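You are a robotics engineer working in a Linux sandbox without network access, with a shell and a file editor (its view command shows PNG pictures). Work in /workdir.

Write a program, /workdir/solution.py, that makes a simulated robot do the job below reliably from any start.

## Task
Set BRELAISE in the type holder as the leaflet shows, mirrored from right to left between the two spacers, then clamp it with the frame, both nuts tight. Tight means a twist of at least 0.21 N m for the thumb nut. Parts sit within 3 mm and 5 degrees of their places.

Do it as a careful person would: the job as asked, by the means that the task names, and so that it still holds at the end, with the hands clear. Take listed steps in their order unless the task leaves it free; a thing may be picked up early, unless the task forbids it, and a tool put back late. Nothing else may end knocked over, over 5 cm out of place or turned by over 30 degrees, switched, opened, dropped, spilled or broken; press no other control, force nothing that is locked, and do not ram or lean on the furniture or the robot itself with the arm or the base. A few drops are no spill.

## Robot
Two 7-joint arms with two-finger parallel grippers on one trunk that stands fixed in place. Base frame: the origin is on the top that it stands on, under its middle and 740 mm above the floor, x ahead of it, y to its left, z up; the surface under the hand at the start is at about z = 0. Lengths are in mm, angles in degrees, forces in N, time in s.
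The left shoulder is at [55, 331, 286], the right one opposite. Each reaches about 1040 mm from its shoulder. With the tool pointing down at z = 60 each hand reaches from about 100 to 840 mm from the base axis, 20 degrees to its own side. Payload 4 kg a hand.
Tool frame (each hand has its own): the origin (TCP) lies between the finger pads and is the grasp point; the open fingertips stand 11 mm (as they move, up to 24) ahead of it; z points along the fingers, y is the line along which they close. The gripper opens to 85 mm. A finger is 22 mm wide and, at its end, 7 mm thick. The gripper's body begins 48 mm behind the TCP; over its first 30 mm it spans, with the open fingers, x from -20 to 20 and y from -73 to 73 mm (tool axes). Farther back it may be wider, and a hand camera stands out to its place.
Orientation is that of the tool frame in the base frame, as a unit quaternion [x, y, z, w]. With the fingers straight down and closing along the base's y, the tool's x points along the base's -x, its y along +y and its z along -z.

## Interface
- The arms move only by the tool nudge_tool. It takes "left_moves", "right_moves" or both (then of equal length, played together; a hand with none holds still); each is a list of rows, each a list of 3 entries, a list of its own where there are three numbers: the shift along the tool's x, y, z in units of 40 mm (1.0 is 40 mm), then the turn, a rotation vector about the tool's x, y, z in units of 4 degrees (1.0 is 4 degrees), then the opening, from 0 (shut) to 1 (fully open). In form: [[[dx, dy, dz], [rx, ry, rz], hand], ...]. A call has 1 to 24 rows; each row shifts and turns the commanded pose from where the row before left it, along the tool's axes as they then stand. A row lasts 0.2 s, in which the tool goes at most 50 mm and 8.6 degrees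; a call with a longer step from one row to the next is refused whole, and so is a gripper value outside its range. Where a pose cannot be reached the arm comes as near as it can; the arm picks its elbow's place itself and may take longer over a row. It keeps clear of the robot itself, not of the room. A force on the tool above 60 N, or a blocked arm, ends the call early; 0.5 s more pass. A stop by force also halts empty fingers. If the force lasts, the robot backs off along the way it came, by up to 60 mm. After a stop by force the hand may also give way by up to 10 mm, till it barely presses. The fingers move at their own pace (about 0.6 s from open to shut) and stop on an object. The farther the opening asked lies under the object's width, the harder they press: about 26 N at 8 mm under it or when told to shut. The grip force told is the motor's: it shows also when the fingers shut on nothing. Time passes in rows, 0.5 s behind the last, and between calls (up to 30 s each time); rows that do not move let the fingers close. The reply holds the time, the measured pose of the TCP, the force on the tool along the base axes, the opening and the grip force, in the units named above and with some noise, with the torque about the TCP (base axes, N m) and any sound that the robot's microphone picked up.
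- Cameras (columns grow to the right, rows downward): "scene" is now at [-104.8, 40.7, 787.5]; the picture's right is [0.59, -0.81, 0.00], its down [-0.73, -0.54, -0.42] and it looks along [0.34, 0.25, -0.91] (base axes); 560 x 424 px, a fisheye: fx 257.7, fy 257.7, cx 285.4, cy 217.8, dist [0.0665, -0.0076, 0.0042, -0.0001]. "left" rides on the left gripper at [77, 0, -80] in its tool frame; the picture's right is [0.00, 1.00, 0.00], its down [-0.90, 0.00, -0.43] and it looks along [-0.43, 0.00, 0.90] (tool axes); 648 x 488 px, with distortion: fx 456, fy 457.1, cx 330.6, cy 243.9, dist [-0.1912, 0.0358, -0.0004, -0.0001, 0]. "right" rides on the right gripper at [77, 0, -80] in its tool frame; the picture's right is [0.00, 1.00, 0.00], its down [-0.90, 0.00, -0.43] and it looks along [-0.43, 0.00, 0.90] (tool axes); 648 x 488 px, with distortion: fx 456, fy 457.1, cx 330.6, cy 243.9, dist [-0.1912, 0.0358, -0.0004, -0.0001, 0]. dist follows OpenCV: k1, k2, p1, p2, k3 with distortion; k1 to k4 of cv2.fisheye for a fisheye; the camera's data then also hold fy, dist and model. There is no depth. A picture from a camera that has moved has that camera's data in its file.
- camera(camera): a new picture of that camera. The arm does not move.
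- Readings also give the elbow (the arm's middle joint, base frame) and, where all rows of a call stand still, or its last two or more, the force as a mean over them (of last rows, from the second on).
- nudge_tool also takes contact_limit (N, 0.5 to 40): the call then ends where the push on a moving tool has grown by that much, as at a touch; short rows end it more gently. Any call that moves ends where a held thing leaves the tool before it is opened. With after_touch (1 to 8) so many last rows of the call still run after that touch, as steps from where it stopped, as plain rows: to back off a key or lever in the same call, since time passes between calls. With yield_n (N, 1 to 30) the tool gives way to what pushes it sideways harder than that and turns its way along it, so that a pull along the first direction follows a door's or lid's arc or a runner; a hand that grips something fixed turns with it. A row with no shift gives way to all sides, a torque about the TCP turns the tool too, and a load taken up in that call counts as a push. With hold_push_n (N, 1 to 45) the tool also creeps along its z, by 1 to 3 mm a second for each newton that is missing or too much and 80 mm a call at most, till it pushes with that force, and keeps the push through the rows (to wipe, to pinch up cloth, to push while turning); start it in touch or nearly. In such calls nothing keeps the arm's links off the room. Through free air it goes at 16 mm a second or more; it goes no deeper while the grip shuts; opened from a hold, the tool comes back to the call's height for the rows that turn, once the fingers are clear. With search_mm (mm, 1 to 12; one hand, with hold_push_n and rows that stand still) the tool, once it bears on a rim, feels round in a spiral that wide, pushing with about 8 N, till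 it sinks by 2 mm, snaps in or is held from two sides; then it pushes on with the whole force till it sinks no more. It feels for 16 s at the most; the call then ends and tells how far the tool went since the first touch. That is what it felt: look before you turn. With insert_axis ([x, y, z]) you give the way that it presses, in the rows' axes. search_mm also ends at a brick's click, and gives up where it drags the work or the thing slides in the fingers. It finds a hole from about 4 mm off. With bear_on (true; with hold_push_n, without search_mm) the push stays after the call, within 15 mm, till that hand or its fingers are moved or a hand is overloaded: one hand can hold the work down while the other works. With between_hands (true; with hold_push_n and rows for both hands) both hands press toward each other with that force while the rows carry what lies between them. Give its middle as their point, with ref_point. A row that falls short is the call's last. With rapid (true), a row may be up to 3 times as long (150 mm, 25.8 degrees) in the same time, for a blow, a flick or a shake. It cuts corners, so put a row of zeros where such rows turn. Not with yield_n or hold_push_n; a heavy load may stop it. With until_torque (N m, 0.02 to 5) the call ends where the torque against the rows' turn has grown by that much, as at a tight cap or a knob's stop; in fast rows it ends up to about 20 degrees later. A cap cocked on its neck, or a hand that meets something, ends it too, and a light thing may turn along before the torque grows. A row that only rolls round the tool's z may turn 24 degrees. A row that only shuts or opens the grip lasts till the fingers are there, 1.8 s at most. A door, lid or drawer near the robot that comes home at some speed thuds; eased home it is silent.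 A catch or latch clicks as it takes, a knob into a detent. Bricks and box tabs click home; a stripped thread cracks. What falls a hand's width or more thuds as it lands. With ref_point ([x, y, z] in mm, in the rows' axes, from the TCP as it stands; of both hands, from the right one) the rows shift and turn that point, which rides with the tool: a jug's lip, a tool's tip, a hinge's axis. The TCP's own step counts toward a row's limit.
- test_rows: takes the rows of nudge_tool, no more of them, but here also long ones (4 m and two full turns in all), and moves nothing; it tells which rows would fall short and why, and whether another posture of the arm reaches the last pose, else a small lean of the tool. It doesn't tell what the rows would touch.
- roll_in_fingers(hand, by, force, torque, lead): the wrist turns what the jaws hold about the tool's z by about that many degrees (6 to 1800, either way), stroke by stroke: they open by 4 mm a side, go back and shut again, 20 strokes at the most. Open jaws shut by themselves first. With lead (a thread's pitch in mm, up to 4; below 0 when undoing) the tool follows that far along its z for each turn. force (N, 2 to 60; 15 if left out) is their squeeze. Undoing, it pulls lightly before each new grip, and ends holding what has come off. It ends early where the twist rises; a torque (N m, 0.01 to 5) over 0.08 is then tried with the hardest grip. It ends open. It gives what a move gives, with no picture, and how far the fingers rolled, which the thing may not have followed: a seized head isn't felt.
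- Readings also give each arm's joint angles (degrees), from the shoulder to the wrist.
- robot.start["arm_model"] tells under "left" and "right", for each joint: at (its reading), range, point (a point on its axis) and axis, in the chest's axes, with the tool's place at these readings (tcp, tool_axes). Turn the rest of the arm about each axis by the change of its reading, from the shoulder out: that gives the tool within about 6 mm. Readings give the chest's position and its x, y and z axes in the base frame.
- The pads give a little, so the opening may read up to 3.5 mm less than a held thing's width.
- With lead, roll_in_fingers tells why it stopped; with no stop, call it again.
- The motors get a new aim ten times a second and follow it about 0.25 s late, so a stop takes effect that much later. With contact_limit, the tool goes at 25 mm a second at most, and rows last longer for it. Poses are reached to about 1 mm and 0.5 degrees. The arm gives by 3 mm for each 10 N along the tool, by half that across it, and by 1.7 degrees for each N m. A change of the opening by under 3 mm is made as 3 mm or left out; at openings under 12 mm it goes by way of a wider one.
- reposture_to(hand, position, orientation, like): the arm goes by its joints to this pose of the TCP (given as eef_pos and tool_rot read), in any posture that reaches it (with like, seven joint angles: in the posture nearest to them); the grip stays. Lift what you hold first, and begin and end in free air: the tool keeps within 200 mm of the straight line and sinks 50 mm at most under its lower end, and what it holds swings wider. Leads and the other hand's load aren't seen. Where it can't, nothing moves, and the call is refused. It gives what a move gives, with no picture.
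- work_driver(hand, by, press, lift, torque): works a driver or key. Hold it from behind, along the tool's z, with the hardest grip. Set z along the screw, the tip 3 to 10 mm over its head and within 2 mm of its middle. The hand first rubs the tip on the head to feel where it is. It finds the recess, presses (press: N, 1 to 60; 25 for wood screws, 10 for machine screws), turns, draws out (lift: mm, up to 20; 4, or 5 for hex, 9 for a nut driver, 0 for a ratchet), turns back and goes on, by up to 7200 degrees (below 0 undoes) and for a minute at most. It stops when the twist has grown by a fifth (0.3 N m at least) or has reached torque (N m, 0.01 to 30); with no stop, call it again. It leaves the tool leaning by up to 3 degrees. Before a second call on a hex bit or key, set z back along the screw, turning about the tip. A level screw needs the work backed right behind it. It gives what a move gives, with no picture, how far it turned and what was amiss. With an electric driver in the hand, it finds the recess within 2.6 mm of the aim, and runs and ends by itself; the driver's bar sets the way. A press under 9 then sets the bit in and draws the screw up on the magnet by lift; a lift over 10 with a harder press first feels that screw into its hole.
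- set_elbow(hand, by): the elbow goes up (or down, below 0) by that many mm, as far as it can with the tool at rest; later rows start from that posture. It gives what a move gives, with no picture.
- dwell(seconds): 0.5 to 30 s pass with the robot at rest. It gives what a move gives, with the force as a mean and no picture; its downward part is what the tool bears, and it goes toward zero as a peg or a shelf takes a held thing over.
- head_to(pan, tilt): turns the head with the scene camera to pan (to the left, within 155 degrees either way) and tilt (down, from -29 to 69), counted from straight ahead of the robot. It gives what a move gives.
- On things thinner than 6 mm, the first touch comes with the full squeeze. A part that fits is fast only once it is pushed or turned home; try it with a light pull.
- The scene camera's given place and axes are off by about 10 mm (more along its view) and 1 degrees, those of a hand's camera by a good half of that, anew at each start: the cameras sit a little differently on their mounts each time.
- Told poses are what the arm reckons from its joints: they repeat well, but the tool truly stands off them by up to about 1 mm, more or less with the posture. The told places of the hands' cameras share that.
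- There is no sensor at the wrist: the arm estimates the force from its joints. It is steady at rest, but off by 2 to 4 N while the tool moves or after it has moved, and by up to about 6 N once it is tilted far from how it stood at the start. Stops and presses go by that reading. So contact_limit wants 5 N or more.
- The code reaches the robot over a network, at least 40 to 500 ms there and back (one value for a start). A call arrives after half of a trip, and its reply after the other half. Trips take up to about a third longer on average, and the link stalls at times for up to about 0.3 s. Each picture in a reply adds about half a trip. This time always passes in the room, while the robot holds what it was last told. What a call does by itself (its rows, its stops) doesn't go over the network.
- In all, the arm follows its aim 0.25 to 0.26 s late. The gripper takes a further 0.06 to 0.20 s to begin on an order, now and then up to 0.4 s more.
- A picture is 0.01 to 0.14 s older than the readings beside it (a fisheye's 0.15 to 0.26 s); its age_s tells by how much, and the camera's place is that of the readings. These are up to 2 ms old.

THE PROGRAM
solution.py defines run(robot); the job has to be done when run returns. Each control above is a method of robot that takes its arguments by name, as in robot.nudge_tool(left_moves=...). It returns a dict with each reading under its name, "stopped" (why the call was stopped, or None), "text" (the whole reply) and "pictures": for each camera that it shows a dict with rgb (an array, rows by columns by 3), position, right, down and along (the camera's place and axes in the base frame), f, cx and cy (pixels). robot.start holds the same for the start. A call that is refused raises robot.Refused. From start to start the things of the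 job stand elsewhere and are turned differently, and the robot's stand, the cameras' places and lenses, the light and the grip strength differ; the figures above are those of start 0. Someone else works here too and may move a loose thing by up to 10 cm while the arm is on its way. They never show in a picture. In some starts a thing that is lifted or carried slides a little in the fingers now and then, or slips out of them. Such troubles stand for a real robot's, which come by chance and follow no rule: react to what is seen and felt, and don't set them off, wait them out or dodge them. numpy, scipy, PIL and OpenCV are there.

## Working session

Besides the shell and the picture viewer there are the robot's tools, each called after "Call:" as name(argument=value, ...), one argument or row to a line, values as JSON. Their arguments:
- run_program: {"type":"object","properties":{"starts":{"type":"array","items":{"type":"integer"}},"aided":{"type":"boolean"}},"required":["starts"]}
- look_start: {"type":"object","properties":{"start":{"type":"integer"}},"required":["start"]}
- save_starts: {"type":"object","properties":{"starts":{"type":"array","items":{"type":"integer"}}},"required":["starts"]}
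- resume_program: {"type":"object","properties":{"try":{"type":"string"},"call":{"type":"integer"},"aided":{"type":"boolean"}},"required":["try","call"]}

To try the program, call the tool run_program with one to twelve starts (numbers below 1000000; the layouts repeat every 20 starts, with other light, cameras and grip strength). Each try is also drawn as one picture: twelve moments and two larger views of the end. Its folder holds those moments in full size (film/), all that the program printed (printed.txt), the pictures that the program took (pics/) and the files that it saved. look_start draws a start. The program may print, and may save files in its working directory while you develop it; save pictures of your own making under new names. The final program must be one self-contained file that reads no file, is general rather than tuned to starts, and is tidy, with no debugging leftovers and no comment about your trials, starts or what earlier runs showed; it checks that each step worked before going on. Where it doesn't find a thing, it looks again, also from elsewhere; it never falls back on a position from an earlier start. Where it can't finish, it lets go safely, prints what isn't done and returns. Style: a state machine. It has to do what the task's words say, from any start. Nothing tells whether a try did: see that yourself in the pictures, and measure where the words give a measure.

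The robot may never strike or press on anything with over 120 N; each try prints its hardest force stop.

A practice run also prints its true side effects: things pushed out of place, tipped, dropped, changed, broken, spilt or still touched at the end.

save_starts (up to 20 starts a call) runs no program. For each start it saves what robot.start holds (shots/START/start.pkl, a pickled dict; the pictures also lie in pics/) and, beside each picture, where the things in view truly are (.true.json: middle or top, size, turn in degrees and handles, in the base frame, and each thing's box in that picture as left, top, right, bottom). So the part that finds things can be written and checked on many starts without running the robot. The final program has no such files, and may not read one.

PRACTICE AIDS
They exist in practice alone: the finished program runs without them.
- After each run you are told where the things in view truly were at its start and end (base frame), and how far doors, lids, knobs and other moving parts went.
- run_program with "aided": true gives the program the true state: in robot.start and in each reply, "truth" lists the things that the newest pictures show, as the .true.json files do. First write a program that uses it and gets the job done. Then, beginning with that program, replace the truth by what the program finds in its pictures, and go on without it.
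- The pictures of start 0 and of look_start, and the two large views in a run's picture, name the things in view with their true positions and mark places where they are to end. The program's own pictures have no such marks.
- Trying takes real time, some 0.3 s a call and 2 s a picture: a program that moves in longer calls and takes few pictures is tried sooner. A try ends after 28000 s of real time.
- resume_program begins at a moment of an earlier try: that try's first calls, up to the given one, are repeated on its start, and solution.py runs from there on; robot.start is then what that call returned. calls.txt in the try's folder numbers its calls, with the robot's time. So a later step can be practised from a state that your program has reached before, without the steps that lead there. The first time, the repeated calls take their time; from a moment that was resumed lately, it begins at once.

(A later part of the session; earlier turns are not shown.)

```bash
cd /workdir/dev; cat p4_things.py p6_bench.py
```

```text
# ---------------------------------------------------------------------------------------------
# The things of the job. Each has its origin under its middle, x to the right and z up; y points
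# to the top of a letter and along the holder's handle.
# ---------------------------------------------------------------------------------------------

WORD = "BRELAISE"
FOOT, HEAD = 30.0, 24.0                     # lengths of a block below and above its shoulders
SHOULDER, FACE, RELIEF = 9.0, 20.0, 23.0    # heights on a block
STROKE = 3.2
CHANNEL_LENGTH, CHANNEL_WIDTH, CHANNEL_FLOOR, HOLDER_TOP = 167.6, 31.0, 16.2, 25.4
STUD_PLACE, STUD_TOP = 106.0, 44.0
HANDLE_PLACE, HANDLE_HEIGHT = 85.5, 20.0
FRAME_THICKNESS, NUT_HEIGHT, NUT_RADIUS = 6.0, 15.0, 14.0
TRAY_FLOOR, FRAME_REST = 4.0, 16.0


def arc(x, y, wide, high, first, last):
    angle = np.radians(np.linspace(first, last, 13))
    return list(zip(x + wide * np.cos(angle), y + high * np.sin(angle)))


def bowl(stem, top, bottom, wide):
    return [(stem, top), *arc(0, (top + bottom) / 2, wide, (top - bottom) / 2, 90, -90), (stem, bottom)]


# The width of each block, and the middle lines of its letter as it prints.
GLYPHS = {
    "A": (21, [[(-7.5, -8), (0, 8), (7.5, -8)], [(-4.5, -3.2), (4.5, -3.2)]]),
    "B": (18, [[(-6, -8), (-6, 8)], bowl(-6, 8, 0.3, 5.1), bowl(-6, 0.3, -8, 6)]),
    "E": (17, [[(5.5, 8), (-5.5, 8), (-5.5, -8), (5.5, -8)], [(-5.5, 0.3), (3.3, 0.3)]]),
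    "I": (12, [[(0, 8), (0, -8)], [(-3, 8), (3, 8)], [(-3, -8), (3, -8)]]),
    "L": (16, [[(-5, 8), (-5, -8), (5, -8)]]),
    "P": (18, [[(-6, -8), (-6, 8)], bowl(-6, 8, -1, 5.2)]),
    "R": (19, [[(-6.5, -8), (-6.5, 8)], bowl(-6.5, 8, -0.3, 5.6), [(0, -0.3), (6.5, -8)]]),
    "S": (18, [arc(0, 4, 5.76, 4, 25, 270), arc(0, -4, 5.76, 4, 90, -155)]),
    "T": (20, [[(0, 8), (0, -8)], [(-6.8, 8), (6.8, 8)]]),
}


@dataclass(frozen=True, eq=False)
class Shape:
    name: str
    boxes: list         # poses and sizes of the boxes that make it up
    edges: np.ndarray
    period: int = 360   # it looks the same when turned by this about its z
    width: float = 0.0

    @cached_property
    def solid(self):
        return Boxes(self.boxes)

    @cached_property
    def corners(self):
        return corners_of(self.boxes)

    @cached_property
    def middle(self):
        return (self.corners.min(0) + self.corners.max(0)) / 2

    def lying(self, rotation):
        """Its pose when it lies turned like this, with its middle above the origin."""
        turned = rotation @ shift(*-self.middle)
        return shift(z=-apply(turned, self.corners)[:, 2].min()) @ turned


def slab(length, width, bottom, top, x=0.0, y=0.0):
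    return shift(x, y, (bottom + top) / 2), (length, width, top - bottom)


def walls(length, width, inner_length, inner_width, bottom, top):
    """Four boxes round an opening."""
    end, side = (length - inner_length) / 2, (width - inner_width) / 2
    return ([slab(end, width, bottom, top, x=k * (length - end) / 2) for k in (-1, 1)]
            + [slab(length, side, bottom, top, y=k * (width - side) / 2) for k in (-1, 1)])


@lru_cache(None)
def glyph_image(letter):
    """The mirrored letter as seen from above: 10 pixels a millimetre, rows along y, 401 a side."""
    x, y = np.meshgrid(*[np.arange(-200, 201) / 10] * 2)
    near = (np.abs(x) < 11) & (np.abs(y) < 11)
    points = np.c_[-x[near], y[near]]
    away = np.min([to_segment(points, np.array(a), np.array(b))
                   for line in GLYPHS[letter][1] for a, b in zip(line, line[1:])], 0)
    image = np.zeros(x.shape, np.float32)
    image[near] = away < STROKE / 2
    return image


def glyph_edges(letter):
    edges = []
    for contour in cv2.findContours(glyph_image(letter).astype(np.uint8), cv2.RETR_LIST, cv2.CHAIN_APPROX_NONE)[0]:
        points = 0.99 * (contour[:, 0] / 10 - 20)
        along = np.roll(points, -5, 0) - np.roll(points, 5, 0)
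        rows = np.c_[points, np.full(len(points), RELIEF - 0.15), along / norm(along, axis=1)[:, None], 0 * along[:, 0]]
        edges.append(rows[::16])
    return np.vstack(edges)


def block_shape(name, width, period=360):
    """A block's edges are bevelled, so they show a little inside its boxes."""
    half = [(FOOT / 2, 0.5), (FOOT / 2, SHOULDER - 0.2), (HEAD / 2, SHOULDER + 0.3), (HEAD / 2, FACE)]
    profile, side = half + [(-y, z) for y, z in reversed(half)], width / 2 - 0.1
    edges = [edge((-side, y, z), (side, y, z), 2) for y, z in profile]
    edges += [edge((x, *a), (x, *b), 2) for x in (-side, side)
              for a, b in zip(profile, profile[1:] + profile[:1]) if abs(a[0] - b[0]) + abs(a[1] - b[1]) > 4]
    boxes = [slab(width, FOOT, 0, SHOULDER), slab(width, HEAD, 0, FACE)]
    if name != "spacer":
        boxes.append(slab(width - 3, 19, 0, RELIEF))
    if name in GLYPHS:
        edges.append(glyph_edges(name))
    return Shape(name, boxes, np.vstack(edges), period, width)


def tray_shape(name, length, width, height):
    boxes = [slab(length, width, 0, TRAY_FLOOR)] + walls(length, width, length - 7, width - 7, 0, height)
    edges = [outline(length, width, z, 7, 14) for z in (1, height - 0.3)]
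    return Shape(name, boxes, np.vstack(edges), 180)


def holder_shape():
    boxes = [slab(250, 78, 0, 8), slab(244, 46, 0, CHANNEL_FLOOR), slab(8, 32, 16, 24, y=38), slab(22, 68, 9, 31, y=HANDLE_PLACE)]
    boxes += walls(244, 46, CHANNEL_LENGTH, CHANNEL_WIDTH, 0, HOLDER_TOP)
    boxes += [slab(6, 6, 0, STUD_TOP, x=x) for x in (-STUD_PLACE, STUD_PLACE)]
    edges = [outline(251, 77.3, 7.7, 7, 5), outline(243.6, 46, HOLDER_TOP, 4, 3), outline(244, 46, 8, 12, 5),
             outline(CHANNEL_LENGTH, CHANNEL_WIDTH, HOLDER_TOP, 2.5)]
    edges += [edge((x, 62, HANDLE_HEIGHT), (x, 104, HANDLE_HEIGHT), 4) for x in (-11.2, 11.2)]
    edges += [ring(x, STUD_TOP, 2, 10) for x in (-STUD_PLACE, STUD_PLACE)]
    return Shape("holder", boxes, np.vstack(edges))


def frame_shape():
    edges = [outline(244, 50, FRAME_THICKNESS, 4), outline(169, 26.3, FRAME_THICKNESS, 3), outline(244, 50, 0, 6)]
    edges += [ring(x, FRAME_THICKNESS, 3.75, 10) for x in (-STUD_PLACE, STUD_PLACE)]
    return Shape("frame", walls(244, 50, 169, 26.3, 0, FRAME_THICKNESS), np.vstack(edges), 180)


def nut_shape():
    middle, size = slab(1.96 * NUT_RADIUS, 0.39 * NUT_RADIUS, 0, NUT_HEIGHT)
    edges = [ring(0, NUT_HEIGHT, NUT_RADIUS, 48), ring(0, 0, NUT_RADIUS, 32), ring(0, NUT_HEIGHT, 3.15, 12)]
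    return Shape("nut", [(turn(Z, 22.5 * k) @ middle, size) for k in range(8)], np.vstack(edges), 1)


def leaflet_shape():
    board = shift(y=-96, z=3) @ turn(X, 61) @ shift(y=148.5)
    boxes = [(board @ shift(z=-40), (420, 297, 80)), slab(420, 100, 0, 200, y=50)]
    return Shape("leaflet", boxes, placed(board, outline(420, 297, 0, 12, 6)))


LETTERS = {name: block_shape(name, width, 180 if name in "IS" else 360) for name, (width, _) in GLYPHS.items()}
SPACER = block_shape("spacer", 14, 180)
UNREAD = [block_shape("block", width, 180) for width in (12.5, 17, 20.5)]
HOLDER, FRAME, NUT, LEAFLET = holder_shape(), frame_shape(), nut_shape(), leaflet_shape()
TYPE_TRAY, CLAMP_TRAY = tray_shape("type tray", 200, 190, 11), tray_shape("clamp tray", 270, 150, 16)
CLOTH_TRAY = Shape("cloth tray", [slab(190, 210, 0, 40), slab(150, 170, 0, 50)],
                   np.vstack([outline(189.5, 209.5, 39.8, 7, 20), outline(184, 204, 39.8, 7, 20)]), 180)
ROW = [SPACER, *(LETTERS[name] for name in WORD), SPACER]


@dataclass(eq=False)
class Thing:
    shape: Shape
    pose: np.ndarray
    doubt: float = 0.0      # how far it may stand from that pose

    def boxes(self, grow=0.0):
        return [(self.pose @ middle, np.add(size, 2 * grow)) for middle, size in self.shape.boxes]

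    def corners(self):
        return apply(self.pose, self.shape.corners)

    def middle(self):
        return apply(self.pose, [self.shape.middle])[0]

    def upright(self):
        return self.pose[2, 2] > 0.95


# ---------------------------------------------------------------------------------------------
# What is known of the table
# ---------------------------------------------------------------------------------------------

TRAY_COLOURS = {TYPE_TRAY: ("blue", 7), CLAMP_TRAY: ("blue", 10), CLOTH_TRAY: ("pink", 30)}
SCENE_DOUBT = 35.0


class Bench:
    """The large things, the loose parts, and the parts already mounted on the holder."""

    def __init__(self, table, large):
        self.table = table
        self.large = {thing.shape: Thing(thing.shape, thing.pose, SCENE_DOUBT) for thing in large}
        self.rough = {thing.shape: thing.pose for thing in large}
        self.loose = []
        self.mounted = []   # with their poses on the holder
        self.cells = np.array([(x, y, 12.0) for x, y in product(range(-150, 720, 30), range(-900, 901, 30))
                               if self.on_table((x, y), 10)])
        self.unseen = np.ones(len(self.cells), bool)

    @property
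    def holder(self):
        return self.large[HOLDER]

    def on_holder(self):
        return [Thing(part.shape, self.holder.pose @ part.pose) for part in self.mounted]

    def things(self, but=()):
        return [thing for thing in [*self.large.values(), *self.loose, *self.on_holder()] if thing not in but]

    def boxes(self, but=(), extra=()):
        """The things as obstacles, each grown by its doubt."""
        return Boxes([box for thing in [*self.things(but), *extra] for box in thing.boxes(thing.doubt)])

    def screens(self, but=(), extra=()):
        """The things as they hide one another."""
        return Boxes([box for thing in [*self.things(but), *extra] for box in thing.boxes()] or [slab(1, 1, -2, -1)])

    def on_table(self, point, margin=0.0):
        return cv2.pointPolygonTest(self.table, (float(point[0]), float(point[1])), True) > margin

    def floor_at(self, point):
        """The height of what a part would stand on at a point."""
        floors = [(HOLDER, CHANNEL_LENGTH, CHANNEL_WIDTH, CHANNEL_FLOOR), (HOLDER, 244, 46, HOLDER_TOP),
                  (HOLDER, 250, 78, 8), (TYPE_TRAY, 200, 190, TRAY_FLOOR), (CLAMP_TRAY, 270, 150, TRAY_FLOOR)]
        for shape, length, width, height in floors:
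            if shape in self.large:
                x, y, _ = np.abs(apply(inv(self.large[shape].pose), [point])[0])
                if x < length / 2 and y < width / 2:
                    return height
        return 0.0

    def spots(self, room, near, but=()):
        """Well spaced points of bare table with this much room, those near the given points first."""
        points = np.array([(x, y, 20.0) for x, y in product(range(220, 600, 20), range(-500, 600, 20))
                           if self.on_table((x, y), 90)])
        points = points[self.boxes(but).distance(points, room + 1) > room]
        chosen = []
        for point in points[np.argsort(cdist(points[:, :2], np.array(near)[:, :2]).sum(1))]:
            if all(norm(point - other) > 55 for other in chosen):
                chosen.append(point)
        return chosen

    def next_unseen(self, near):
        """The middle of the unseen patch of table that is nearest to a point, or None."""
        cells = self.cells[self.unseen]
        if not len(cells):
            return None
        nearest = cells[norm(cells - near, axis=1).argmin()]
        self.unseen &= norm(self.cells - nearest, axis=1) > 45
        return cells[norm(cells - nearest, axis=1) < 110].mean(0)

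    def forget_seen(self):
        self.unseen[:] = True

    def again(self, part):
        """The same part as the newest picture shows it, if it is still in its place."""
        seen = self.overlaps(part, self.loose)
        if seen and seen.shape is part.shape:
            poses = seen.pose @ turn(Z, range(0, 360, part.shape.period))
            seen.pose = poses[norm(poses[:, :3, :3] - part.pose[:3, :3], axis=(1, 2)).argmin()]
            distance, angle = gap(seen.pose, part.pose)
            if distance < 8 and angle < 12:
                return seen
        return None

    def update(self, view):
        """Take in a picture from a hand."""
        if LEAFLET in self.large:
            view.hide(apply(self.large[LEAFLET].pose, LEAFLET.edges[:, :3]), 8)
        self.see_holder(view)
        for shape in TRAY_COLOURS:
            if shape in self.large:
                self.see_tray(view, self.large[shape])
        self.adjust_rough()
        self.see_loose(view)
        shown = view.shows(view.project(self.cells[:, None] + ring(0, 0, 28, 8)[:, :3])).all(1)
        self.unseen &= ~(shown & (norm(self.cells - view.eye, axis=1) < FAR_SIGHT - 50))

    def see_tray(self, view, tray):
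        colour, height = TRAY_COLOURS[tray.shape]
        if in_view(view, tray) < 0.2 or norm(tray.middle() - view.eye) > 550:
            return
        others = self.screens([tray])
        plain = view
        if colour == "blue":
            plain = view.only(colour)
            plain.hide(apply(self.holder.pose, corners_of(HOLDER.boxes[:2])))

        def fitted(thing, reach, prior):
            seen, fit = refine(plain, silhouette(view, thing) if colour == "blue" else thing, reach, prior, others)
            return Thing(tray.shape, level(seen.pose)), fit

        if tray.doubt < 6:
            seen, fit = fitted(tray, 2.5, on_level(0.3, 0.2, 0.1, 0.02))
            if fit.matched > 0.3 or fit.shown < 30:
                tray.pose = seen.pose if fit.matched > 0.5 else tray.pose
                return
        score, rough = fit_region(view, tray.shape, colour, height, tray.middle(), 70)
        options = []
        for side in (0, 90) if score > 0.3 else ():
            where = search(plain, tray.shape, turned(rough, side + np.arange(-8, 9)), 20, 2, others=others)[1]
            seen, fit = fitted(Thing(tray.shape, where), 5, on_level(4, 2, 0.1, 0.02))
            options.append((fit.matched * (in_view(view, seen) > 0.55), seen))
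        matched, seen = max(options, key=first_of, default=(0, None))
        if matched > 0.45:
            tray.pose, tray.doubt = seen.pose, 1.0

    def see_holder(self, view):
        """Fit the holder where it was, or else find it anew. Returns it as fitted, or None."""
        holder = self.holder
        others = self.screens([holder])
        if holder.doubt < 6:
            if in_view(view, holder, others) < 0.15 or norm(holder.middle() - view.eye) > FAR_SIGHT:
                return None
            seen, fit = refine(view, holder, 2.0, on_level(0.7, 0.4), others)
            if fit.matched > 0.5:
                if fit.spread[:2].max() < 0.25:
                    holder.pose = level(seen.pose)
                return seen
        score, seen = find_holder(view, view.hidden == 0)
        if score > 0.15:
            seen, fit = refine(view, seen, 2.0, on_level(2, 1))
            if fit.matched > 0.5 and in_view(view, seen) > 0.6:
                holder.pose, holder.doubt = level(seen.pose), 0.0
                return seen
        return None

    def adjust_rough(self):
        """Shift what only the head has seen by the head's error at the nearest thing a hand has seen."""
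        known = [shape for shape in self.rough if self.large[shape].doubt < 6]
        for shape in self.rough.keys() - known if known else ():
            near = min(known, key=lambda other: apart(self.rough[other], self.rough[shape]))
            error = self.large[near].pose[:2, 3] - self.rough[near][:2, 3]
            if norm(error) < 1.5 * SCENE_DOUBT:
                self.large[shape].pose, self.large[shape].doubt = shift(*error) @ self.rough[shape], 12.0

    def see_loose(self, view):
        """Find the loose parts in view, and forget those that are gone."""
        found = [thing for thing in read_letters(view, self.floor_at) if self.free_standing(thing)]
        found += self.find_frame(view)
        for thing in self.loose:
            if thing.shape is not FRAME and not self.overlaps(thing, found):
                found += self.follow(view, thing)
        unseen = [thing for thing in self.loose
                  if not self.overlaps(thing, found) and not self.plainly_shows(view, thing)]
        solid = found + unseen + self.on_holder() + [self.holder]
        known = np.zeros_like(view.hidden)
        for thing in solid + [self.large[shape] for shape in self.large if shape is CLOTH_TRAY]:
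            for box in thing.boxes(1 + thing.doubt / 2):
                view.cover(corners_of([box]), 1, known)
        screens = Boxes([box for thing in solid for box in thing.boxes()])
        for patch in odd_patches(view, known)[:8]:
            middle = view.ground(patch, 14).mean(0)
            if self.on_table(middle) and norm(middle - view.eye) < FAR_SIGHT:
                thing = identify(view, patch, self.floor_at, screens)
                if thing and not self.overlaps(thing, found + unseen) and self.free_standing(thing):
                    found.append(thing)
        for thing in found:
            thing.doubt = norm(thing.middle() - view.eye) / 400
        self.loose = found + unseen
        for shape in (SPACER, NUT):
            alike = sorted((thing for thing in self.loose if thing.shape is shape), key=lambda thing: not thing.upright())
            for surplus in alike[max(2 - sum(part.shape is shape for part in self.mounted), 0):]:
                if not surplus.upright():
                    self.loose.remove(surplus)

    def plainly_shows(self, view, thing):
        margin = apply(shift(*thing.middle()), ring(0, 8, 24, 16)[:, :3])
        return (norm(thing.middle() - view.eye) < FAR_SIGHT - 50 and view.shows(view.project(margin)).all()
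                and in_view(view, thing, self.screens([thing])) > 0.7)

    def free_standing(self, thing):
        return self.on_table(thing.middle()) and not self.overlaps(thing, self.on_holder())

    @staticmethod
    def overlaps(thing, others):
        """The one among others that stands in the same place, or None."""
        return next((other for other in others if (other.shape is FRAME) == (thing.shape is FRAME)
                     and norm(other.middle() - thing.middle()) < 11 + 200 * (thing.shape is FRAME)), None)

    def follow(self, view, thing):
        """A known part, refitted, if it still shows where it was."""
        others = self.screens([thing])
        if in_view(view, thing, others) < 0.6 or norm(thing.middle() - view.eye) > FAR_SIGHT:
            return []
        if thing.upright():
            thing = Thing(thing.shape, shift(z=self.floor_at(thing.middle())) @ level(thing.pose))
        where = search(view, thing.shape, turned(thing, (-4, 0, 4)), 3, 1, others=others)[1]
        prior = on_level(1.5, 4) if thing.upright() else on_level(1.5, 4, 0.5, 2)
        seen, fit = refine(view, Thing(thing.shape, where), 1.2, prior, others)
        if thing.shape.name in LETTERS and thing.upright():
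            return [seen] if legibility(view, seen) > 0.8 else []
        return [seen] if fit.matched > 0.55 and enclosed(view, seen, others) else []

    def see_mounted(self, view, index):
        """A mounted part with its pose on the holder as the picture shows it, or None if it isn't there."""
        parts = self.on_holder()
        thing = parts.pop(index)
        others = Boxes([box for other in [self.holder, *parts] for box in other.boxes()])
        axes = self.holder.pose
        where = search(view, thing.shape, [thing.pose], 2.5, 0.5, axes[:3, [X, Y]].T * [[1], [0.2]], others)[1]
        seen, fit = refine(view, Thing(thing.shape, where), 0.8, [1, 0.4, 0.1, 0.1, 0.1, 1], others, axes)
        there = legibility(view, seen) > 0.75 if thing.shape.name in LETTERS else fit.matched > 0.45
        return Thing(thing.shape, inv(axes) @ seen.pose) if there else None

    def find_frame(self, view):
        mask = morph(view.colours["red"], cv2.MORPH_OPEN, 3)
        if mask.sum() < 1500 * (view.focal[0] / view.eye[2]) ** 2 or any(part.shape is FRAME for part in self.mounted):
            return []
        middle = np.median(view.ground(np.argwhere(mask)[::7, ::-1], 20), 0)
        options = []
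        lies = [(FRAME_REST if self.floor_at(middle) == TRAY_FLOOR else 0, 0.05, 0.03), (12, 8, 4)]
        for bottom, *freedom in lies if self.on_table(middle) else ():
            _, frame = fit_region(view, FRAME, "red", bottom + FRAME_THICKNESS, middle, 110)
            if frame:
                frame.pose = search(view, FRAME, shift(z=bottom) @ turned(frame, np.arange(-2, 2.1, 0.5)), 8, 1.3)[1]
                frame, fit = refine(view, frame, 2.5, on_level(3, 2, *freedom))
                options.append((fit.matched, frame))
                if fit.matched > 0.7:
                    break
        matched, frame = max(options, key=first_of, default=(0, None))
        return [frame] if matched > 0.6 and in_view(view, frame) > 0.62 else []


def level(where):
    """The same place, standing level on the table."""
    return flat(*where[:2, 3], 0, yaw_of(where))
```

```bash
cd /workdir/dev; cat p7_plan.py; cat dbg.py dbg2.py ld.py ed.py
```

```text
# ---------------------------------------------------------------------------------------------
# Planning: how to take a part, and where to put it
# ---------------------------------------------------------------------------------------------

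HOVER = 55.0            # the hand looks from this far back before it takes a part
CARRY_HEIGHT = 56.0     # of a carried part's underside
STEEPEST_TILT = 63
PAD_OUTLINE = np.array([(side * (5.95 + 5.05 * np.sin(a)), 0, 5.05 * np.cos(a) - 5.05)
                        for side in (-1, 1) for a in np.linspace(0, np.pi / 2, 6)]
                       + [(side * 11, 0, -back) for side in (-1, 1) for back in range(7, 37)])


@dataclass(frozen=True, eq=False)
class Grasp:
    tool: np.ndarray    # the tool's pose on the part
    width: float
    cost: float


@dataclass
class Move:
    arm: Arm
    part: Thing
    grasp: Grasp
    opening: float
    mounts: bool        # the part goes straight to its place on the holder
    cost: float

    def tool(self):
        return self.part.pose @ self.grasp.tool


def tip_grasp(tip, width, cost):
    """A grasp from the pose of the point between the fingertips."""
    return Grasp(tip @ shift(z=-fingertip(width)), width, cost)


def tilt_of(tools):
    return np.degrees(np.arccos(np.clip(-tools[..., 2, 2], -1, 1)))


@lru_cache(None)
def mounting_grasps(shape):
    """Grasps with which a part can be put in its place on the holder."""
    if shape is NUT:
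        return [tip_grasp(flat(0, 0, 6.5, 0) @ DOWN, 2 * NUT_RADIUS, 0)]
    grasps = []
    for side, tilt in product((0, 180), (0, -8, 8, -16, 16, -24, 24, -32, 32)):
        lean = turn(Z, side) @ turn(Y, tilt) @ DOWN
        pad = apply(lean, PAD_OUTLINE)
        if shape is FRAME:
            for offset, depth in product((20, 32, 44), (4, 1, -1.3)):
                tip = turn(Z, side) @ shift(-offset, 0, -depth - pad[:, 2].min()) @ turn(Y, tilt) @ DOWN
                grasps.append(tip_grasp(tip, 50, 0.4 * offset + 3 * (4 - depth)))
        elif abs(tilt) < 25:
            rise = SHOULDER + 2.2 - pad[:, 2].min()
            flush = shape.width / 2 - 1.2 - pad[pad[:, 2] + rise < FACE + 2, 0].max()
            grasps.append(tip_grasp(shift(flush, 0, rise) @ lean, HEAD, 2 * abs(tilt)))
    return grasps


@lru_cache(None)
def relay_grasps(shape):
    """Grasps with which a part can be lifted, however it lies."""
    if shape is NUT:
        return [tip_grasp(flat(0, 0, 8, spin) @ turn(Y, tilt) @ DOWN @ shift(z=depth), 2 * NUT_RADIUS, 12 - 2 * depth)
                for spin, tilt, depth in product(range(0, 360, 15), range(-50, 51, 10), (5, 2, 0))]
    if shape is FRAME:
        return [tip_grasp(turn(Z, side) @ shift(offset, 0, 3) @ turn(Y, tilt) @ DOWN @ shift(z=depth), 50,
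                          0.3 * abs(offset) + 12 - 4 * depth)
                for side, offset, tilt, depth in product((0, 180), range(-45, 46, 15), range(-40, 41, 10), (1.8, 0, -1.5))]
    grasps = []
    cells = np.array(list(product(np.arange(-15.5, 16), [0], np.arange(-15.5, 16))))
    for across in (np.eye(4), turn(Z, 90), turn(X, 90)):
        axes = shift(*shape.middle) @ across
        low, high = np.full(len(cells), np.inf), np.full(len(cells), -np.inf)
        for box in shape.boxes:
            corners = apply(inv(axes), corners_of([box]))
            inside = ((cells > corners.min(0)) & (cells < corners.max(0)))[:, ::2].all(1)
            low[inside] = np.minimum(low[inside], corners[:, 1].min())
            high[inside] = np.maximum(high[inside], corners[:, 1].max())
        face, low, high = cells[high > low], low[high > low], high[high > low]
        for angle, offset, depth in product(range(0, 360, 9), (0, -3.5, 3.5, -7, 7), np.arange(-5, 10, 2)):
            tip = turn(Y, angle) @ shift(offset, 0, depth)
            x, _, z = apply(inv(tip), face).T
            outside = np.hypot(np.maximum(np.abs(x) - 5.95, 0), np.maximum(z + 5.05, 0)) - 5.05
            if not (outside < 0).any():
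                continue
            least, most = low[outside < 1.5].min(), high[outside < 1.5].max()
            area = min(((outside < 0) & (low == least)).sum(), ((outside < 0) & (high == most)).sum())
            if area >= 45:
                tip = axes @ shift(y=(least + most) / 2) @ tip
                grasps += [tip_grasp(tip @ turn(Z, side), most - least, 2200 / area + abs(offset)) for side in (0, 180)]
    return grasps


def alike_poses(shape):
    """The turns under which a part looks the same, as far as they give different grasps."""
    return turn(Z, np.arange(0, 360, max(shape.period, 15)))


def load_spheres(shape, in_hand, margin=3.0):
    points = np.vstack([shape.corners, shape.edges[::3, :3]])
    return np.c_[apply(in_hand, points), np.tile([0.0, margin], (len(points), 1))]


def raised(tool, part):
    """The tool, lifted so that a part that it holds at this pose is at the height for carrying."""
    return shift(z=max(CARRY_HEIGHT - part.corners()[:, 2].min(), 22)) @ tool


def strain(angles):
    """A cost for postures near the ends of the joints' ranges."""
    near = np.maximum(np.abs(angles) - (JOINT_LIMITS - [20, 15, 20, 8, 30, 12, 25]), 0).sum(-1)
    return near + np.maximum(STRAIGHTEST_ELBOW + 12 - angles[..., 3], 0) + np.maximum(25 - np.abs(angles[..., 5]), 0)


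class Planner:
    """Chooses arm, grasp and place from what the bench knows."""

    def __init__(self, bench, arms):
        self.bench, self.arms = bench, arms
        self.failed = []    # (arm, tool pose) of tries that went wrong

    @staticmethod
    def strokes(tools):
        """At the part, backed off along the fingers, and lifted."""
        return np.stack([tools, tools @ shift(z=-HOVER), shift(z=HOVER) @ tools], -3)

    def effort(self, arm, tools):
        """A cost for working at these poses; infinite where the arm can't."""
        fits, angles = arm.reaches(self.strokes(tools))
        cost = 0.6 * tilt_of(tools) + strain(angles)
        for other, tool in self.failed:
            if other is arm:
                near = norm(tools[..., :3, 3] - tool[:3, 3], axis=-1) < 15
                cost = cost + 40 * (near & (norm(tools[..., :3, :3] - tool[:3, :3], axis=(-1, -2)) < 0.4))
        level = np.abs(tools[..., 2, 1]) < 0.42
        return np.where(fits & level & (tilt_of(tools) <= STEEPEST_TILT), cost, np.inf)

    def clearance(self, arm, tool, width, opening, boxes):
        """The least room of the open hand on its way to a pose, and of the closed hand there."""
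        stroke = np.array([tool @ shift(z=-back) for back in (0, 5, 12, 22, 36, HOVER)] + [shift(z=HOVER) @ tool])
        angles = arm.inverse(stroke, arm.inverse(tool)[0])[0]
        room = arm.room(angles[:1], boxes, width - 2)
        return min(room, arm.room(angles, boxes, opening)) if room > 0 else room

    def opening_for(self, arm, tool, width, boxes, narrow):
        for spare in (6, 4) if narrow else (13, 9):
            if self.clearance(arm, tool, width, width + spare, boxes) > (0.05 if narrow else 0.7):
                return width + spare
        return None

    def mounting_effort(self, arm, grasp, place):
        """A cost for mounting a part held like this; infinite if it can't be done."""
        boxes = self.bench.boxes(but=[self.bench.holder], extra=[Thing(HOLDER, self.bench.holder.pose)])
        if place.shape is NUT:
            return self.rolling(arm, place.pose, grasp, boxes)[0]
        tool = place.pose @ grasp.tool
        cost = self.effort(arm, tool)
        if np.isfinite(cost) and self.clearance(arm, shift(-0.5 * place.pose[0, 0], -0.5 * place.pose[1, 0]) @ tool,
                                                grasp.width + 1, grasp.width + 8, boxes) > 0:
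            return cost
        return np.inf

    def rolling(self, arm, stud, grasp, boxes):
        """The cost of turning a nut with this arm, and the hand's best pose for it."""
        spins = np.arange(0, 360, 15)
        tools = stud @ turn(Z, spins) @ grasp.tool
        cost = self.effort(arm, tools)
        angles = arm.inverse(tools)[0]
        free = np.array([np.isfinite(c) and arm.room(a, boxes, grasp.width + 9) > 0
                         for c, a in zip(cost, angles)])
        steps = np.arange(-ROLL_REACH, ROLL_REACH + 1, 15) // 15
        cost = np.where(np.all([np.roll(free, k) for k in steps], 0), cost + 0.1 * np.abs(angles[:, 6]), np.inf)
        return cost.min(), tools[cost.argmin()]

    def mountings(self, place):
        """(cost, arm, grasp) for each way in which the part can be mounted."""
        ways = [(self.mounting_effort(arm, grasp, place) + grasp.cost, arm, grasp)
                for arm in self.arms for grasp in mounting_grasps(place.shape)]
        return [way for way in ways if np.isfinite(way[0])]

    def direct(self, part, ways, busy):
        """Options (cost, arm, grasp) that take the part straight to its place, the best first."""
        options = []
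        for cost, arm, grasp in ways if part.upright() else ():
            tools = alike_poses(part.shape) @ grasp.tool
            efforts = self.effort(arm, part.pose @ tools) + cost + 30 * (arm is not busy)
            options += [(effort, arm, Grasp(tool, grasp.width, 0)) for effort, tool in zip(efforts, tools)]
        return sorted((option for option in options if np.isfinite(option[0])), key=first_of)

    def best_move(self, parts, place, busy):
        """The next move toward filling a place with one of these parts."""
        ways = self.mountings(place)
        if not ways:
            raise Trouble(f"no hand can bring the {name_of(place.shape)} to its place")
        moves = [move for part in parts if (move := self.move(part, place, ways, busy))]
        if not moves:
            raise Trouble(f"no hand can take the {name_of(place.shape)} where it lies")
        return min(moves, key=lambda move: move.cost)

    def move(self, part, place, ways, busy):
        """The next move for a part: to its place if one grasp will do, else to a clear spot."""
        boxes = self.bench.boxes(but=[part])
        direct = self.direct(part, ways, busy) if part.shape is place.shape else []
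        for narrow in (False, True):
            for cost, arm, grasp in direct:
                opening = self.opening_for(arm, part.pose @ grasp.tool, grasp.width, boxes, narrow)
                if opening:
                    return Move(arm, part, grasp, opening, True, cost + 200 * narrow)
            for rest in self.rests(part):
                for cost, arm, grasp in self.relays(part, rest, busy)[:900]:
                    opening = self.opening_for(arm, part.pose @ grasp.tool, grasp.width, boxes, narrow)
                    if opening and self.stage(arm, part, grasp, ways):
                        return Move(arm, part, grasp, opening, False, cost + 100 + 200 * narrow)
        return None

    @staticmethod
    def rests(part):
        """The ways to set a part down, the most useful first."""
        if part.upright():
            return [np.eye(4)]
        sides = [turn(Y, 90), turn(Y, -90)]
        same = min(sides + [turn(X, 98), turn(X, -98), turn(X, 180)], key=lambda rest: norm(rest[2, :3] - part.pose[2, :3]))
        return [np.eye(4)] + sides * int(part.pose[2, 2] < -0.7) + [same]

    @staticmethod
    def lands(shape, rest, tools):
        """Whether a part can be set down like this with the fingertips above the table."""
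        tools = shape.lying(rest) @ tools
        return (tilt_of(tools) <= STEEPEST_TILT) & (np.abs(tools[..., 2, 1]) < 0.2)

    def relays(self, part, rest, busy):
        grasps = relay_grasps(part.shape)
        tools, own = np.array([grasp.tool for grasp in grasps]), np.array([grasp.cost for grasp in grasps])
        tips = tools @ np.array([shift(z=fingertip(grasp.width)) for grasp in grasps])
        landed = part.shape.lying(rest) @ tips
        lowest = np.minimum(*(apply(where, PAD_OUTLINE[:12])[..., 2].min(-1) for where in (landed, part.pose @ tips)))
        usable = np.flatnonzero(self.lands(part.shape, rest, tools) & (lowest > 1.1))
        options = []
        for arm in self.arms if len(usable) else ():
            cost = self.effort(arm, part.pose @ tools[usable]) + own[usable] + 0.3 * tilt_of(landed[usable])
            cost += 30 * (arm is not busy) + 6 * np.maximum(3 - lowest[usable], 0)
            options += [(c, arm, grasps[k]) for c, k in zip(cost, usable) if np.isfinite(c)]
        return sorted(options, key=first_of)

    def stage(self, arm, part, grasp, ways):
        """Where to set down a part that is held with this grasp, or None."""
        boxes = self.bench.boxes(but=[part])
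        spots = self.bench.spots(75, [part.middle(), self.bench.holder.middle()], [part])[:14]
        here = arm.inverse(part.pose @ grasp.tool)[0]
        for rest in self.rests(part):
            if not (spots and self.lands(part.shape, rest, grasp.tool)):
                continue
            goals = np.array([flat(x, y, 0, yaw) for x, y, _ in spots for yaw in range(0, 360, 15)]) @ part.shape.lying(rest)
            tools = goals @ grasp.tool
            cost = self.effort(arm, tools) + 0.08 * np.abs(arm.inverse(tools)[0] - here).sum(1)
            cost += 1.5 * np.repeat(np.arange(len(spots)), 24)
            if rest[2, 2] > 0.9 and ways:
                onward = [self.effort(other, goals[:, None] @ alike_poses(part.shape) @ way.tool).min(1) + extra
                          for extra, other, way in sorted(ways, key=first_of)[:6]]
                cost += np.minimum(np.min(onward, 0), 150)
            for k in np.argsort(cost)[:12]:
                body = apply(goals[k], load_spheres(part.shape, np.eye(4))[:, :3])
                if (np.isfinite(cost[k]) and boxes.distance(body).min() > 25
                        and self.clearance(arm, tools[k], grasp.width, grasp.width + 12, boxes) > 0):
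                    return Thing(part.shape, goals[k])
        return None


def name_of(shape):
    return f"letter {shape.name}" if shape.name in LETTERS else shape.name


ROLL_REACH = 60


def place_of(step):
    """The pose on the holder of the part for this step: the row from right to left, the frame, the nuts."""
    if step < len(ROW):
        right = CHANNEL_LENGTH / 2 - sum(shape.width for shape in ROW[:step])
        return Thing(ROW[step], shift(right - ROW[step].width / 2, 0, CHANNEL_FLOOR))
    if step == len(ROW):
        return Thing(FRAME, shift(z=HOLDER_TOP))
    side = 1 if step == len(ROW) + 1 else -1
    return Thing(NUT, shift(side * STUD_PLACE, 0, HOLDER_TOP + FRAME_THICKNESS))


import pickle as _pk, time as _tm
_LOG=open('log.txt','w'); _T0=_tm.time()
np.set_printoptions(suppress=True,linewidth=200,precision=2)
def P(*a): print('%4d'%(_tm.time()-_T0),*a,file=_LOG,flush=True)
_call=Link.call
_N=[0]
def _dcall(self,control,**k):
    _N[0]+=1
    try: r=_call(self,control,**k)
    except Exception as e:
        P('#%d'%_N[0],control,'REFUSED',e); raise
    if control=='camera':
        p=dict(r['pictures'][k['camera']]); p['truth']=r.get('truth'); p['reading']={a:b for a,b in self.reading.items() if a not in ('pictures','text','truth','arm_model')}
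        p['rgb']=cv2.imencode('.png',np.ascontiguousarray(p['rgb']))[1]
        p['extra']=_EXTRA()
        _pk.dump(p,open('p%04d_%s.pkl'%(_N[0],k['camera']),'wb')); P('#%d'%_N[0],'camera',k['camera'])
    elif 'clock' in r:
        h=k.get('hand') or ('left' if 'left_moves' in k else 'right')
        ex=[l for l in r['text'].split('\n') if not l.startswith(('stops so far','left_','right_','chest','head','clock','right joints','left joints'))]
        P('#%d'%_N[0],'t%.0f'%r['clock'],control.split('_')[0],h[0],len(k.get(h+'_moves',[])),{a:b for a,b in k.items() if a not in ('hand','position','orientation','like',h+'_moves')} or '',r[h+'_eef_pos'],'F',r[h+'_ft_force'],'w',r[h+'_gripper_width'],'J',[int(v) for v in r[h+'_joint angles']],('STOP '+str(r['stopped'])) if r['stopped'] else '',ex or '')
    return r
Link.call=_dcall
def _EXTRA(): return None

_JOB=[None]
_init=Job.__init__
def _i(self,robot):
    _init(self,robot); _JOB[0]=self
Job.__init__=_i
def _snap():
    j=_JOB[0]; b=j.bench
    th=lambda t:(t.shape.name,t.shape.width,t.pose,t.doubt)
    return dict(cams={a.name:(a.camera.told,a.camera.mount,a.camera.calibrated,a.camera.white) for a in j.hands.arms},
        held=j.hands.held and th(j.hands.held),
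        bench=b and dict(table=b.table,large=[th(t) for t in b.large.values()],loose=[th(t) for t in b.loose],mounted=[th(t) for t in b.mounted],rough={k.name:v for k,v in b.rough.items()}))
_EXTRA=_snap
def _wrap(name):
    f=getattr(Job,name)
    def g(self):
        P('==',name.upper(),'step',self.step,'@%d'%_N[0]); _save(self,name)
        try: r=f(self)
        except Exception as e:
            P('!!',type(e).__name__,e)
            if not isinstance(e,Trouble):
                import traceback; P(traceback.format_exc())
            raise
        if r is State.APPROACH:
            m=self.move; P('   move',m.arm.name,m.part.shape.name,m.part.middle(),'yaw %.0f'%yaw_of(m.part.pose),'mounts',m.mounts,'tilt %.0f open %.0f cost %.0f'%(tilt_of(m.tool()),m.opening,m.cost))
        return r
    setattr(Job,name,g)
for _s in State:
    if hasattr(Job,_s.name.lower()): _wrap(_s.name.lower())
_obs=Hands.observe
def _o(self,*a,**k):
    h0=self.held; H0=self.bench.holder.pose; v=_obs(self,*a,**k)
    d=untwist(inv(H0)@self.bench.holder.pose)
    P('   holder',self.bench.holder.pose[:2,3],'%.2f'%yaw_of(self.bench.holder.pose),'d',d[[0,1,5]],'loose',''.join(t.shape.name[0] if t.upright() else '('+t.shape.name[0]+')' for t in self.bench.loose),
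      *(('held d',untwist(inv(shift(*apply(h0.pose,[h0.shape.middle])[0]))@self.held.pose@inv(h0.pose)@shift(*apply(h0.pose,[h0.shape.middle])[0]))) if h0 and self.held else ()))
    return v
Hands.observe=_o
_miss=Hands.miss
def _m(self,w):
    r=_miss(self,w); P('   miss',r,'aim-pose',self.arm.aim[:3,3]-self.arm.pose()[:3,3]); return r
Hands.miss=_m
_sm=Bench.see_mounted
def _s2(self,v,i):
    r=_sm(self,v,i); P('   mounted',self.mounted[i].shape.name,r and untwist(inv(place_of(i%len(self.mounted)).pose)@r.pose)); return r
Bench.see_mounted=_s2
_cal=HandCamera.calibrate
def _c(self,shots):
    r=_cal(self,shots); P('   calib',r,untwist(inv(self.told)@self.mount),self.white); return r
HandCamera.calibrate=_c
import io as _io, base64 as _b64, zlib as _zl
_SH={(s.name,s.width):s for s in [*LETTERS.values(),SPACER,*UNREAD,HOLDER,FRAME,NUT,LEAFLET,TYPE_TRAY,CLAMP_TRAY,CLOTH_TRAY]}
class _Pk(_pk.Pickler):
    def persistent_id(s,o):
        j=_JOB[0]
        if o is j.robot: return ('robot',)
        if o is j.hands.link: return ('link',)
        if isinstance(o,Shape): return ('shape',o.name,o.width)
        if isinstance(o,State): return ('state',o.name)
        if isinstance(o,type) and globals().get(o.__name__) is o and o.__module__==Job.__module__: return ('cls',o.__name__)
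def _save(job,name):
    with open('s%04d_%s.st'%(_N[0],name),'wb') as f: _Pk(f).dump(job)
def _load(robot,data):
    link=Link(robot)
    class U(_pk.Unpickler):
        def persistent_load(s,k): return {'robot':lambda:robot,'link':lambda:link,'shape':lambda:_SH[k[1:]],'state':lambda:State[k[1]],'cls':lambda:globals()[k[1]]}[k[0]]()
    j=U(_io.BytesIO(_zl.decompress(_b64.b64decode(data)))).load(); _JOB[0]=j; return j
"""offline loader for dbg pickles"""
import sys, glob, pickle, os
import numpy as np, cv2
_src=''.join(open('/workdir/dev/'+f).read()+'\n' for f in os.environ.get('PARTS','p0_head.py p1_geom.py p2_arm.py p3_cam.py p4_things.py p5_see.py p6_bench.py p7_plan.py').split())
exec(compile(_src,'parts','exec'))
np.set_printoptions(suppress=True,linewidth=200,precision=2)
def rundir(s):
    for pre in ('008','009','010'):
        d='/workdir/runs/%s_start%d'%(pre,s)
        if os.path.isdir(d): return d
def loadp(f):
    p=pickle.load(open(f,'rb')); p['rgb']=cv2.imdecode(p['rgb'],1); p['file']=f; p['cam']=f[:-4].split('_')[-1]; return p
def pics(d):
    if isinstance(d,int): d=rundir(d)
    return [loadp(f) for f in sorted(glob.glob(d+'/p[0-9]*.pkl'))]
def truth(ps,s=None):
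    out=[]
    L=[t for p in ps for t in (p.get('truth') or [])]
    if s is not None: L+=[t for f in glob.glob('/workdir/shots/%d/pics/*.true.json'%s) for t in _tj(f)]
    for t in L:
        if not any(o['name']==t['name'] and norm(np.array(o['centre'])-t['centre'])<6 for o in out): out.append(t)
    return out
def _tj(f):
    import json
    j=json.load(open(f)); return j if isinstance(j,list) else j.get('things',[])
def mkview(p,ps=None):
    if p['cam']=='scene': return View(p,told_pose(p))
    h=p['cam']; told,mount,cal=(ps[-1] if ps else p)['extra'][h]
    c=HandCamera.__new__(HandCamera); c.told,c.mount,c.calibrated=told,mount,cal
    first=[q for q in (ps or [p]) if q['cam']==h][:2]; c.white=table_colour(first[0]['rgb'][60:300,160:480].reshape(-1,3))
    if not cal and ps:
        c.calibrate([(q,q['reading'][h+'_gripper_width']) for q in first]); ps[-1]['extra'][h]=(told,c.mount,c.calibrated)
    r=p['reading']; T=pose(Rotation.from_quat(r[h+'_tool_rot']).as_matrix(),r[h+'_eef_pos'])
    return c.view(p,T,r[h+'_gripper_width'])
def save(f,im): cv2.imwrite(f,np.ascontiguousarray(im[...,::-1]) if im.ndim==3 else im)
def tile(ims,cols):
    h=max(i.shape[0] for i in ims); w=max(i.shape[1] for i in ims); rows=-(-len(ims)//cols)
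    o=np.zeros((rows*h,cols*w,3),np.uint8)
    for k,i in enumerate(ims):
        if i.ndim==2: i=np.dstack([i]*3)
        o[k//cols*h:k//cols*h+i.shape[0],k%cols*w:k%cols*w+i.shape[1]]=i
    return o

def draw(v,things,im=None,col=(0,255,0),k=1):
    im=cv2.resize(v.rgb,None,fx=k,fy=k,interpolation=cv2.INTER_CUBIC) if im is None else im
    for t in things:
        for x,y in (v.project(apply(t.pose,seen_edges(v,t.shape,t.pose)[:,:3]))+.5)*k-.5: cv2.circle(im,(int(round(x)),int(round(y))),0 if k<2 else 1,col,-1)
    return im

class FakeLink:
    def __init__(s,reading): s.reading=reading
_ST={}
def arms_at(p,s):
    if s not in _ST: _ST[s]=pickle.load(open('/workdir/shots/%d/start.pkl'%(s%20),'rb'))
    link=FakeLink(_ST[s]); A={h:Arm(link,h) for h in ('left','right')}; A['left'].other=A['right']; A['right'].other=A['left']; link.reading=p['reading']
    for a in A.values(): a.aim=a.pose()
    return A

def shape_of(n,w):
    for s in [*LETTERS.values(),SPACER,*UNREAD,HOLDER,FRAME,NUT,LEAFLET,TYPE_TRAY,CLAMP_TRAY,CLOTH_TRAY]:
        if s.name==n and (w is None or s.width==w): return s
def th(t): return Thing(shape_of(t[0],t[1]),t[2],t[3])
def state(f,s=None):
    """(picture, view, bench, held, arms) as they were just before picture f was taken in"""
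    p=loadp(f) if isinstance(f,str) else f; e=p['extra']; h=p['cam']; s=int(p['file'].split('_start')[1].split('/')[0].split('_')[0]) if s is None else s
    A=arms_at(p,s)
    for n,a in A.items(): a.camera.told,a.camera.mount,a.camera.calibrated,a.camera.white=e['cams'][n]
    a=A[h]; v=a.camera.view(p,a.pose(),a.width()); v.hide_capsules(a.body()+a.other.capsules())
    B=e['bench']; b=Bench(B['table'],[th(t) for t in B['large']]); b.large={t.shape:t for t in map(th,B['large'])}; b.rough={shape_of(k,None):m for k,m in B['rough'].items()}
    b.loose=[th(t) for t in B['loose']]; b.mounted=[th(t) for t in B['mounted']]
    return p,v,b,e['held'] and th(e['held']),A
def pk(run,n): return glob.glob('/workdir/runs/%s/p%04d_*.pkl'%(run,n))[0]
def show(run,ns,out='/tmp/a.png',k=1,cols=2,crop=None,over=True):
    ims=[]
    for n in ns:
        p,v,b,held,A=state(pk(run,n)); im=draw(v,[],k=k)
        if over:
            im=draw(v,b.large.values(),im,(255,0,255),k); im=draw(v,b.loose+b.on_holder(),im,k=k)
            if held: im=draw(v,[Thing(held.shape,v.tool@held.pose)],im,(255,0,0),k)
        if crop: im=im[crop[1]*k:crop[3]*k,crop[0]*k:crop[2]*k].copy()
        cv2.putText(im,str(n),(3,14),0,.5,(255,255,0),1); ims.append(im)
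    save(out,tile(ims,cols))
def sub(f,a,b,n=1):
    s=open('/workdir/dev/'+f).read(); assert s.count(a)>=1,(f,a); assert n==0 or s.count(a)==1,('many',f,a); open('/workdir/dev/'+f,'w').write(s.replace(a,b))
def cut(f,a,b,new=''):
    """replace from the start of a up to (not including) b"""
    s=open('/workdir/dev/'+f).read(); i=s.index(a); j=s.index(b,i+1) if b else len(s); open('/workdir/dev/'+f,'w').write(s[:i]+new+s[j:])
```

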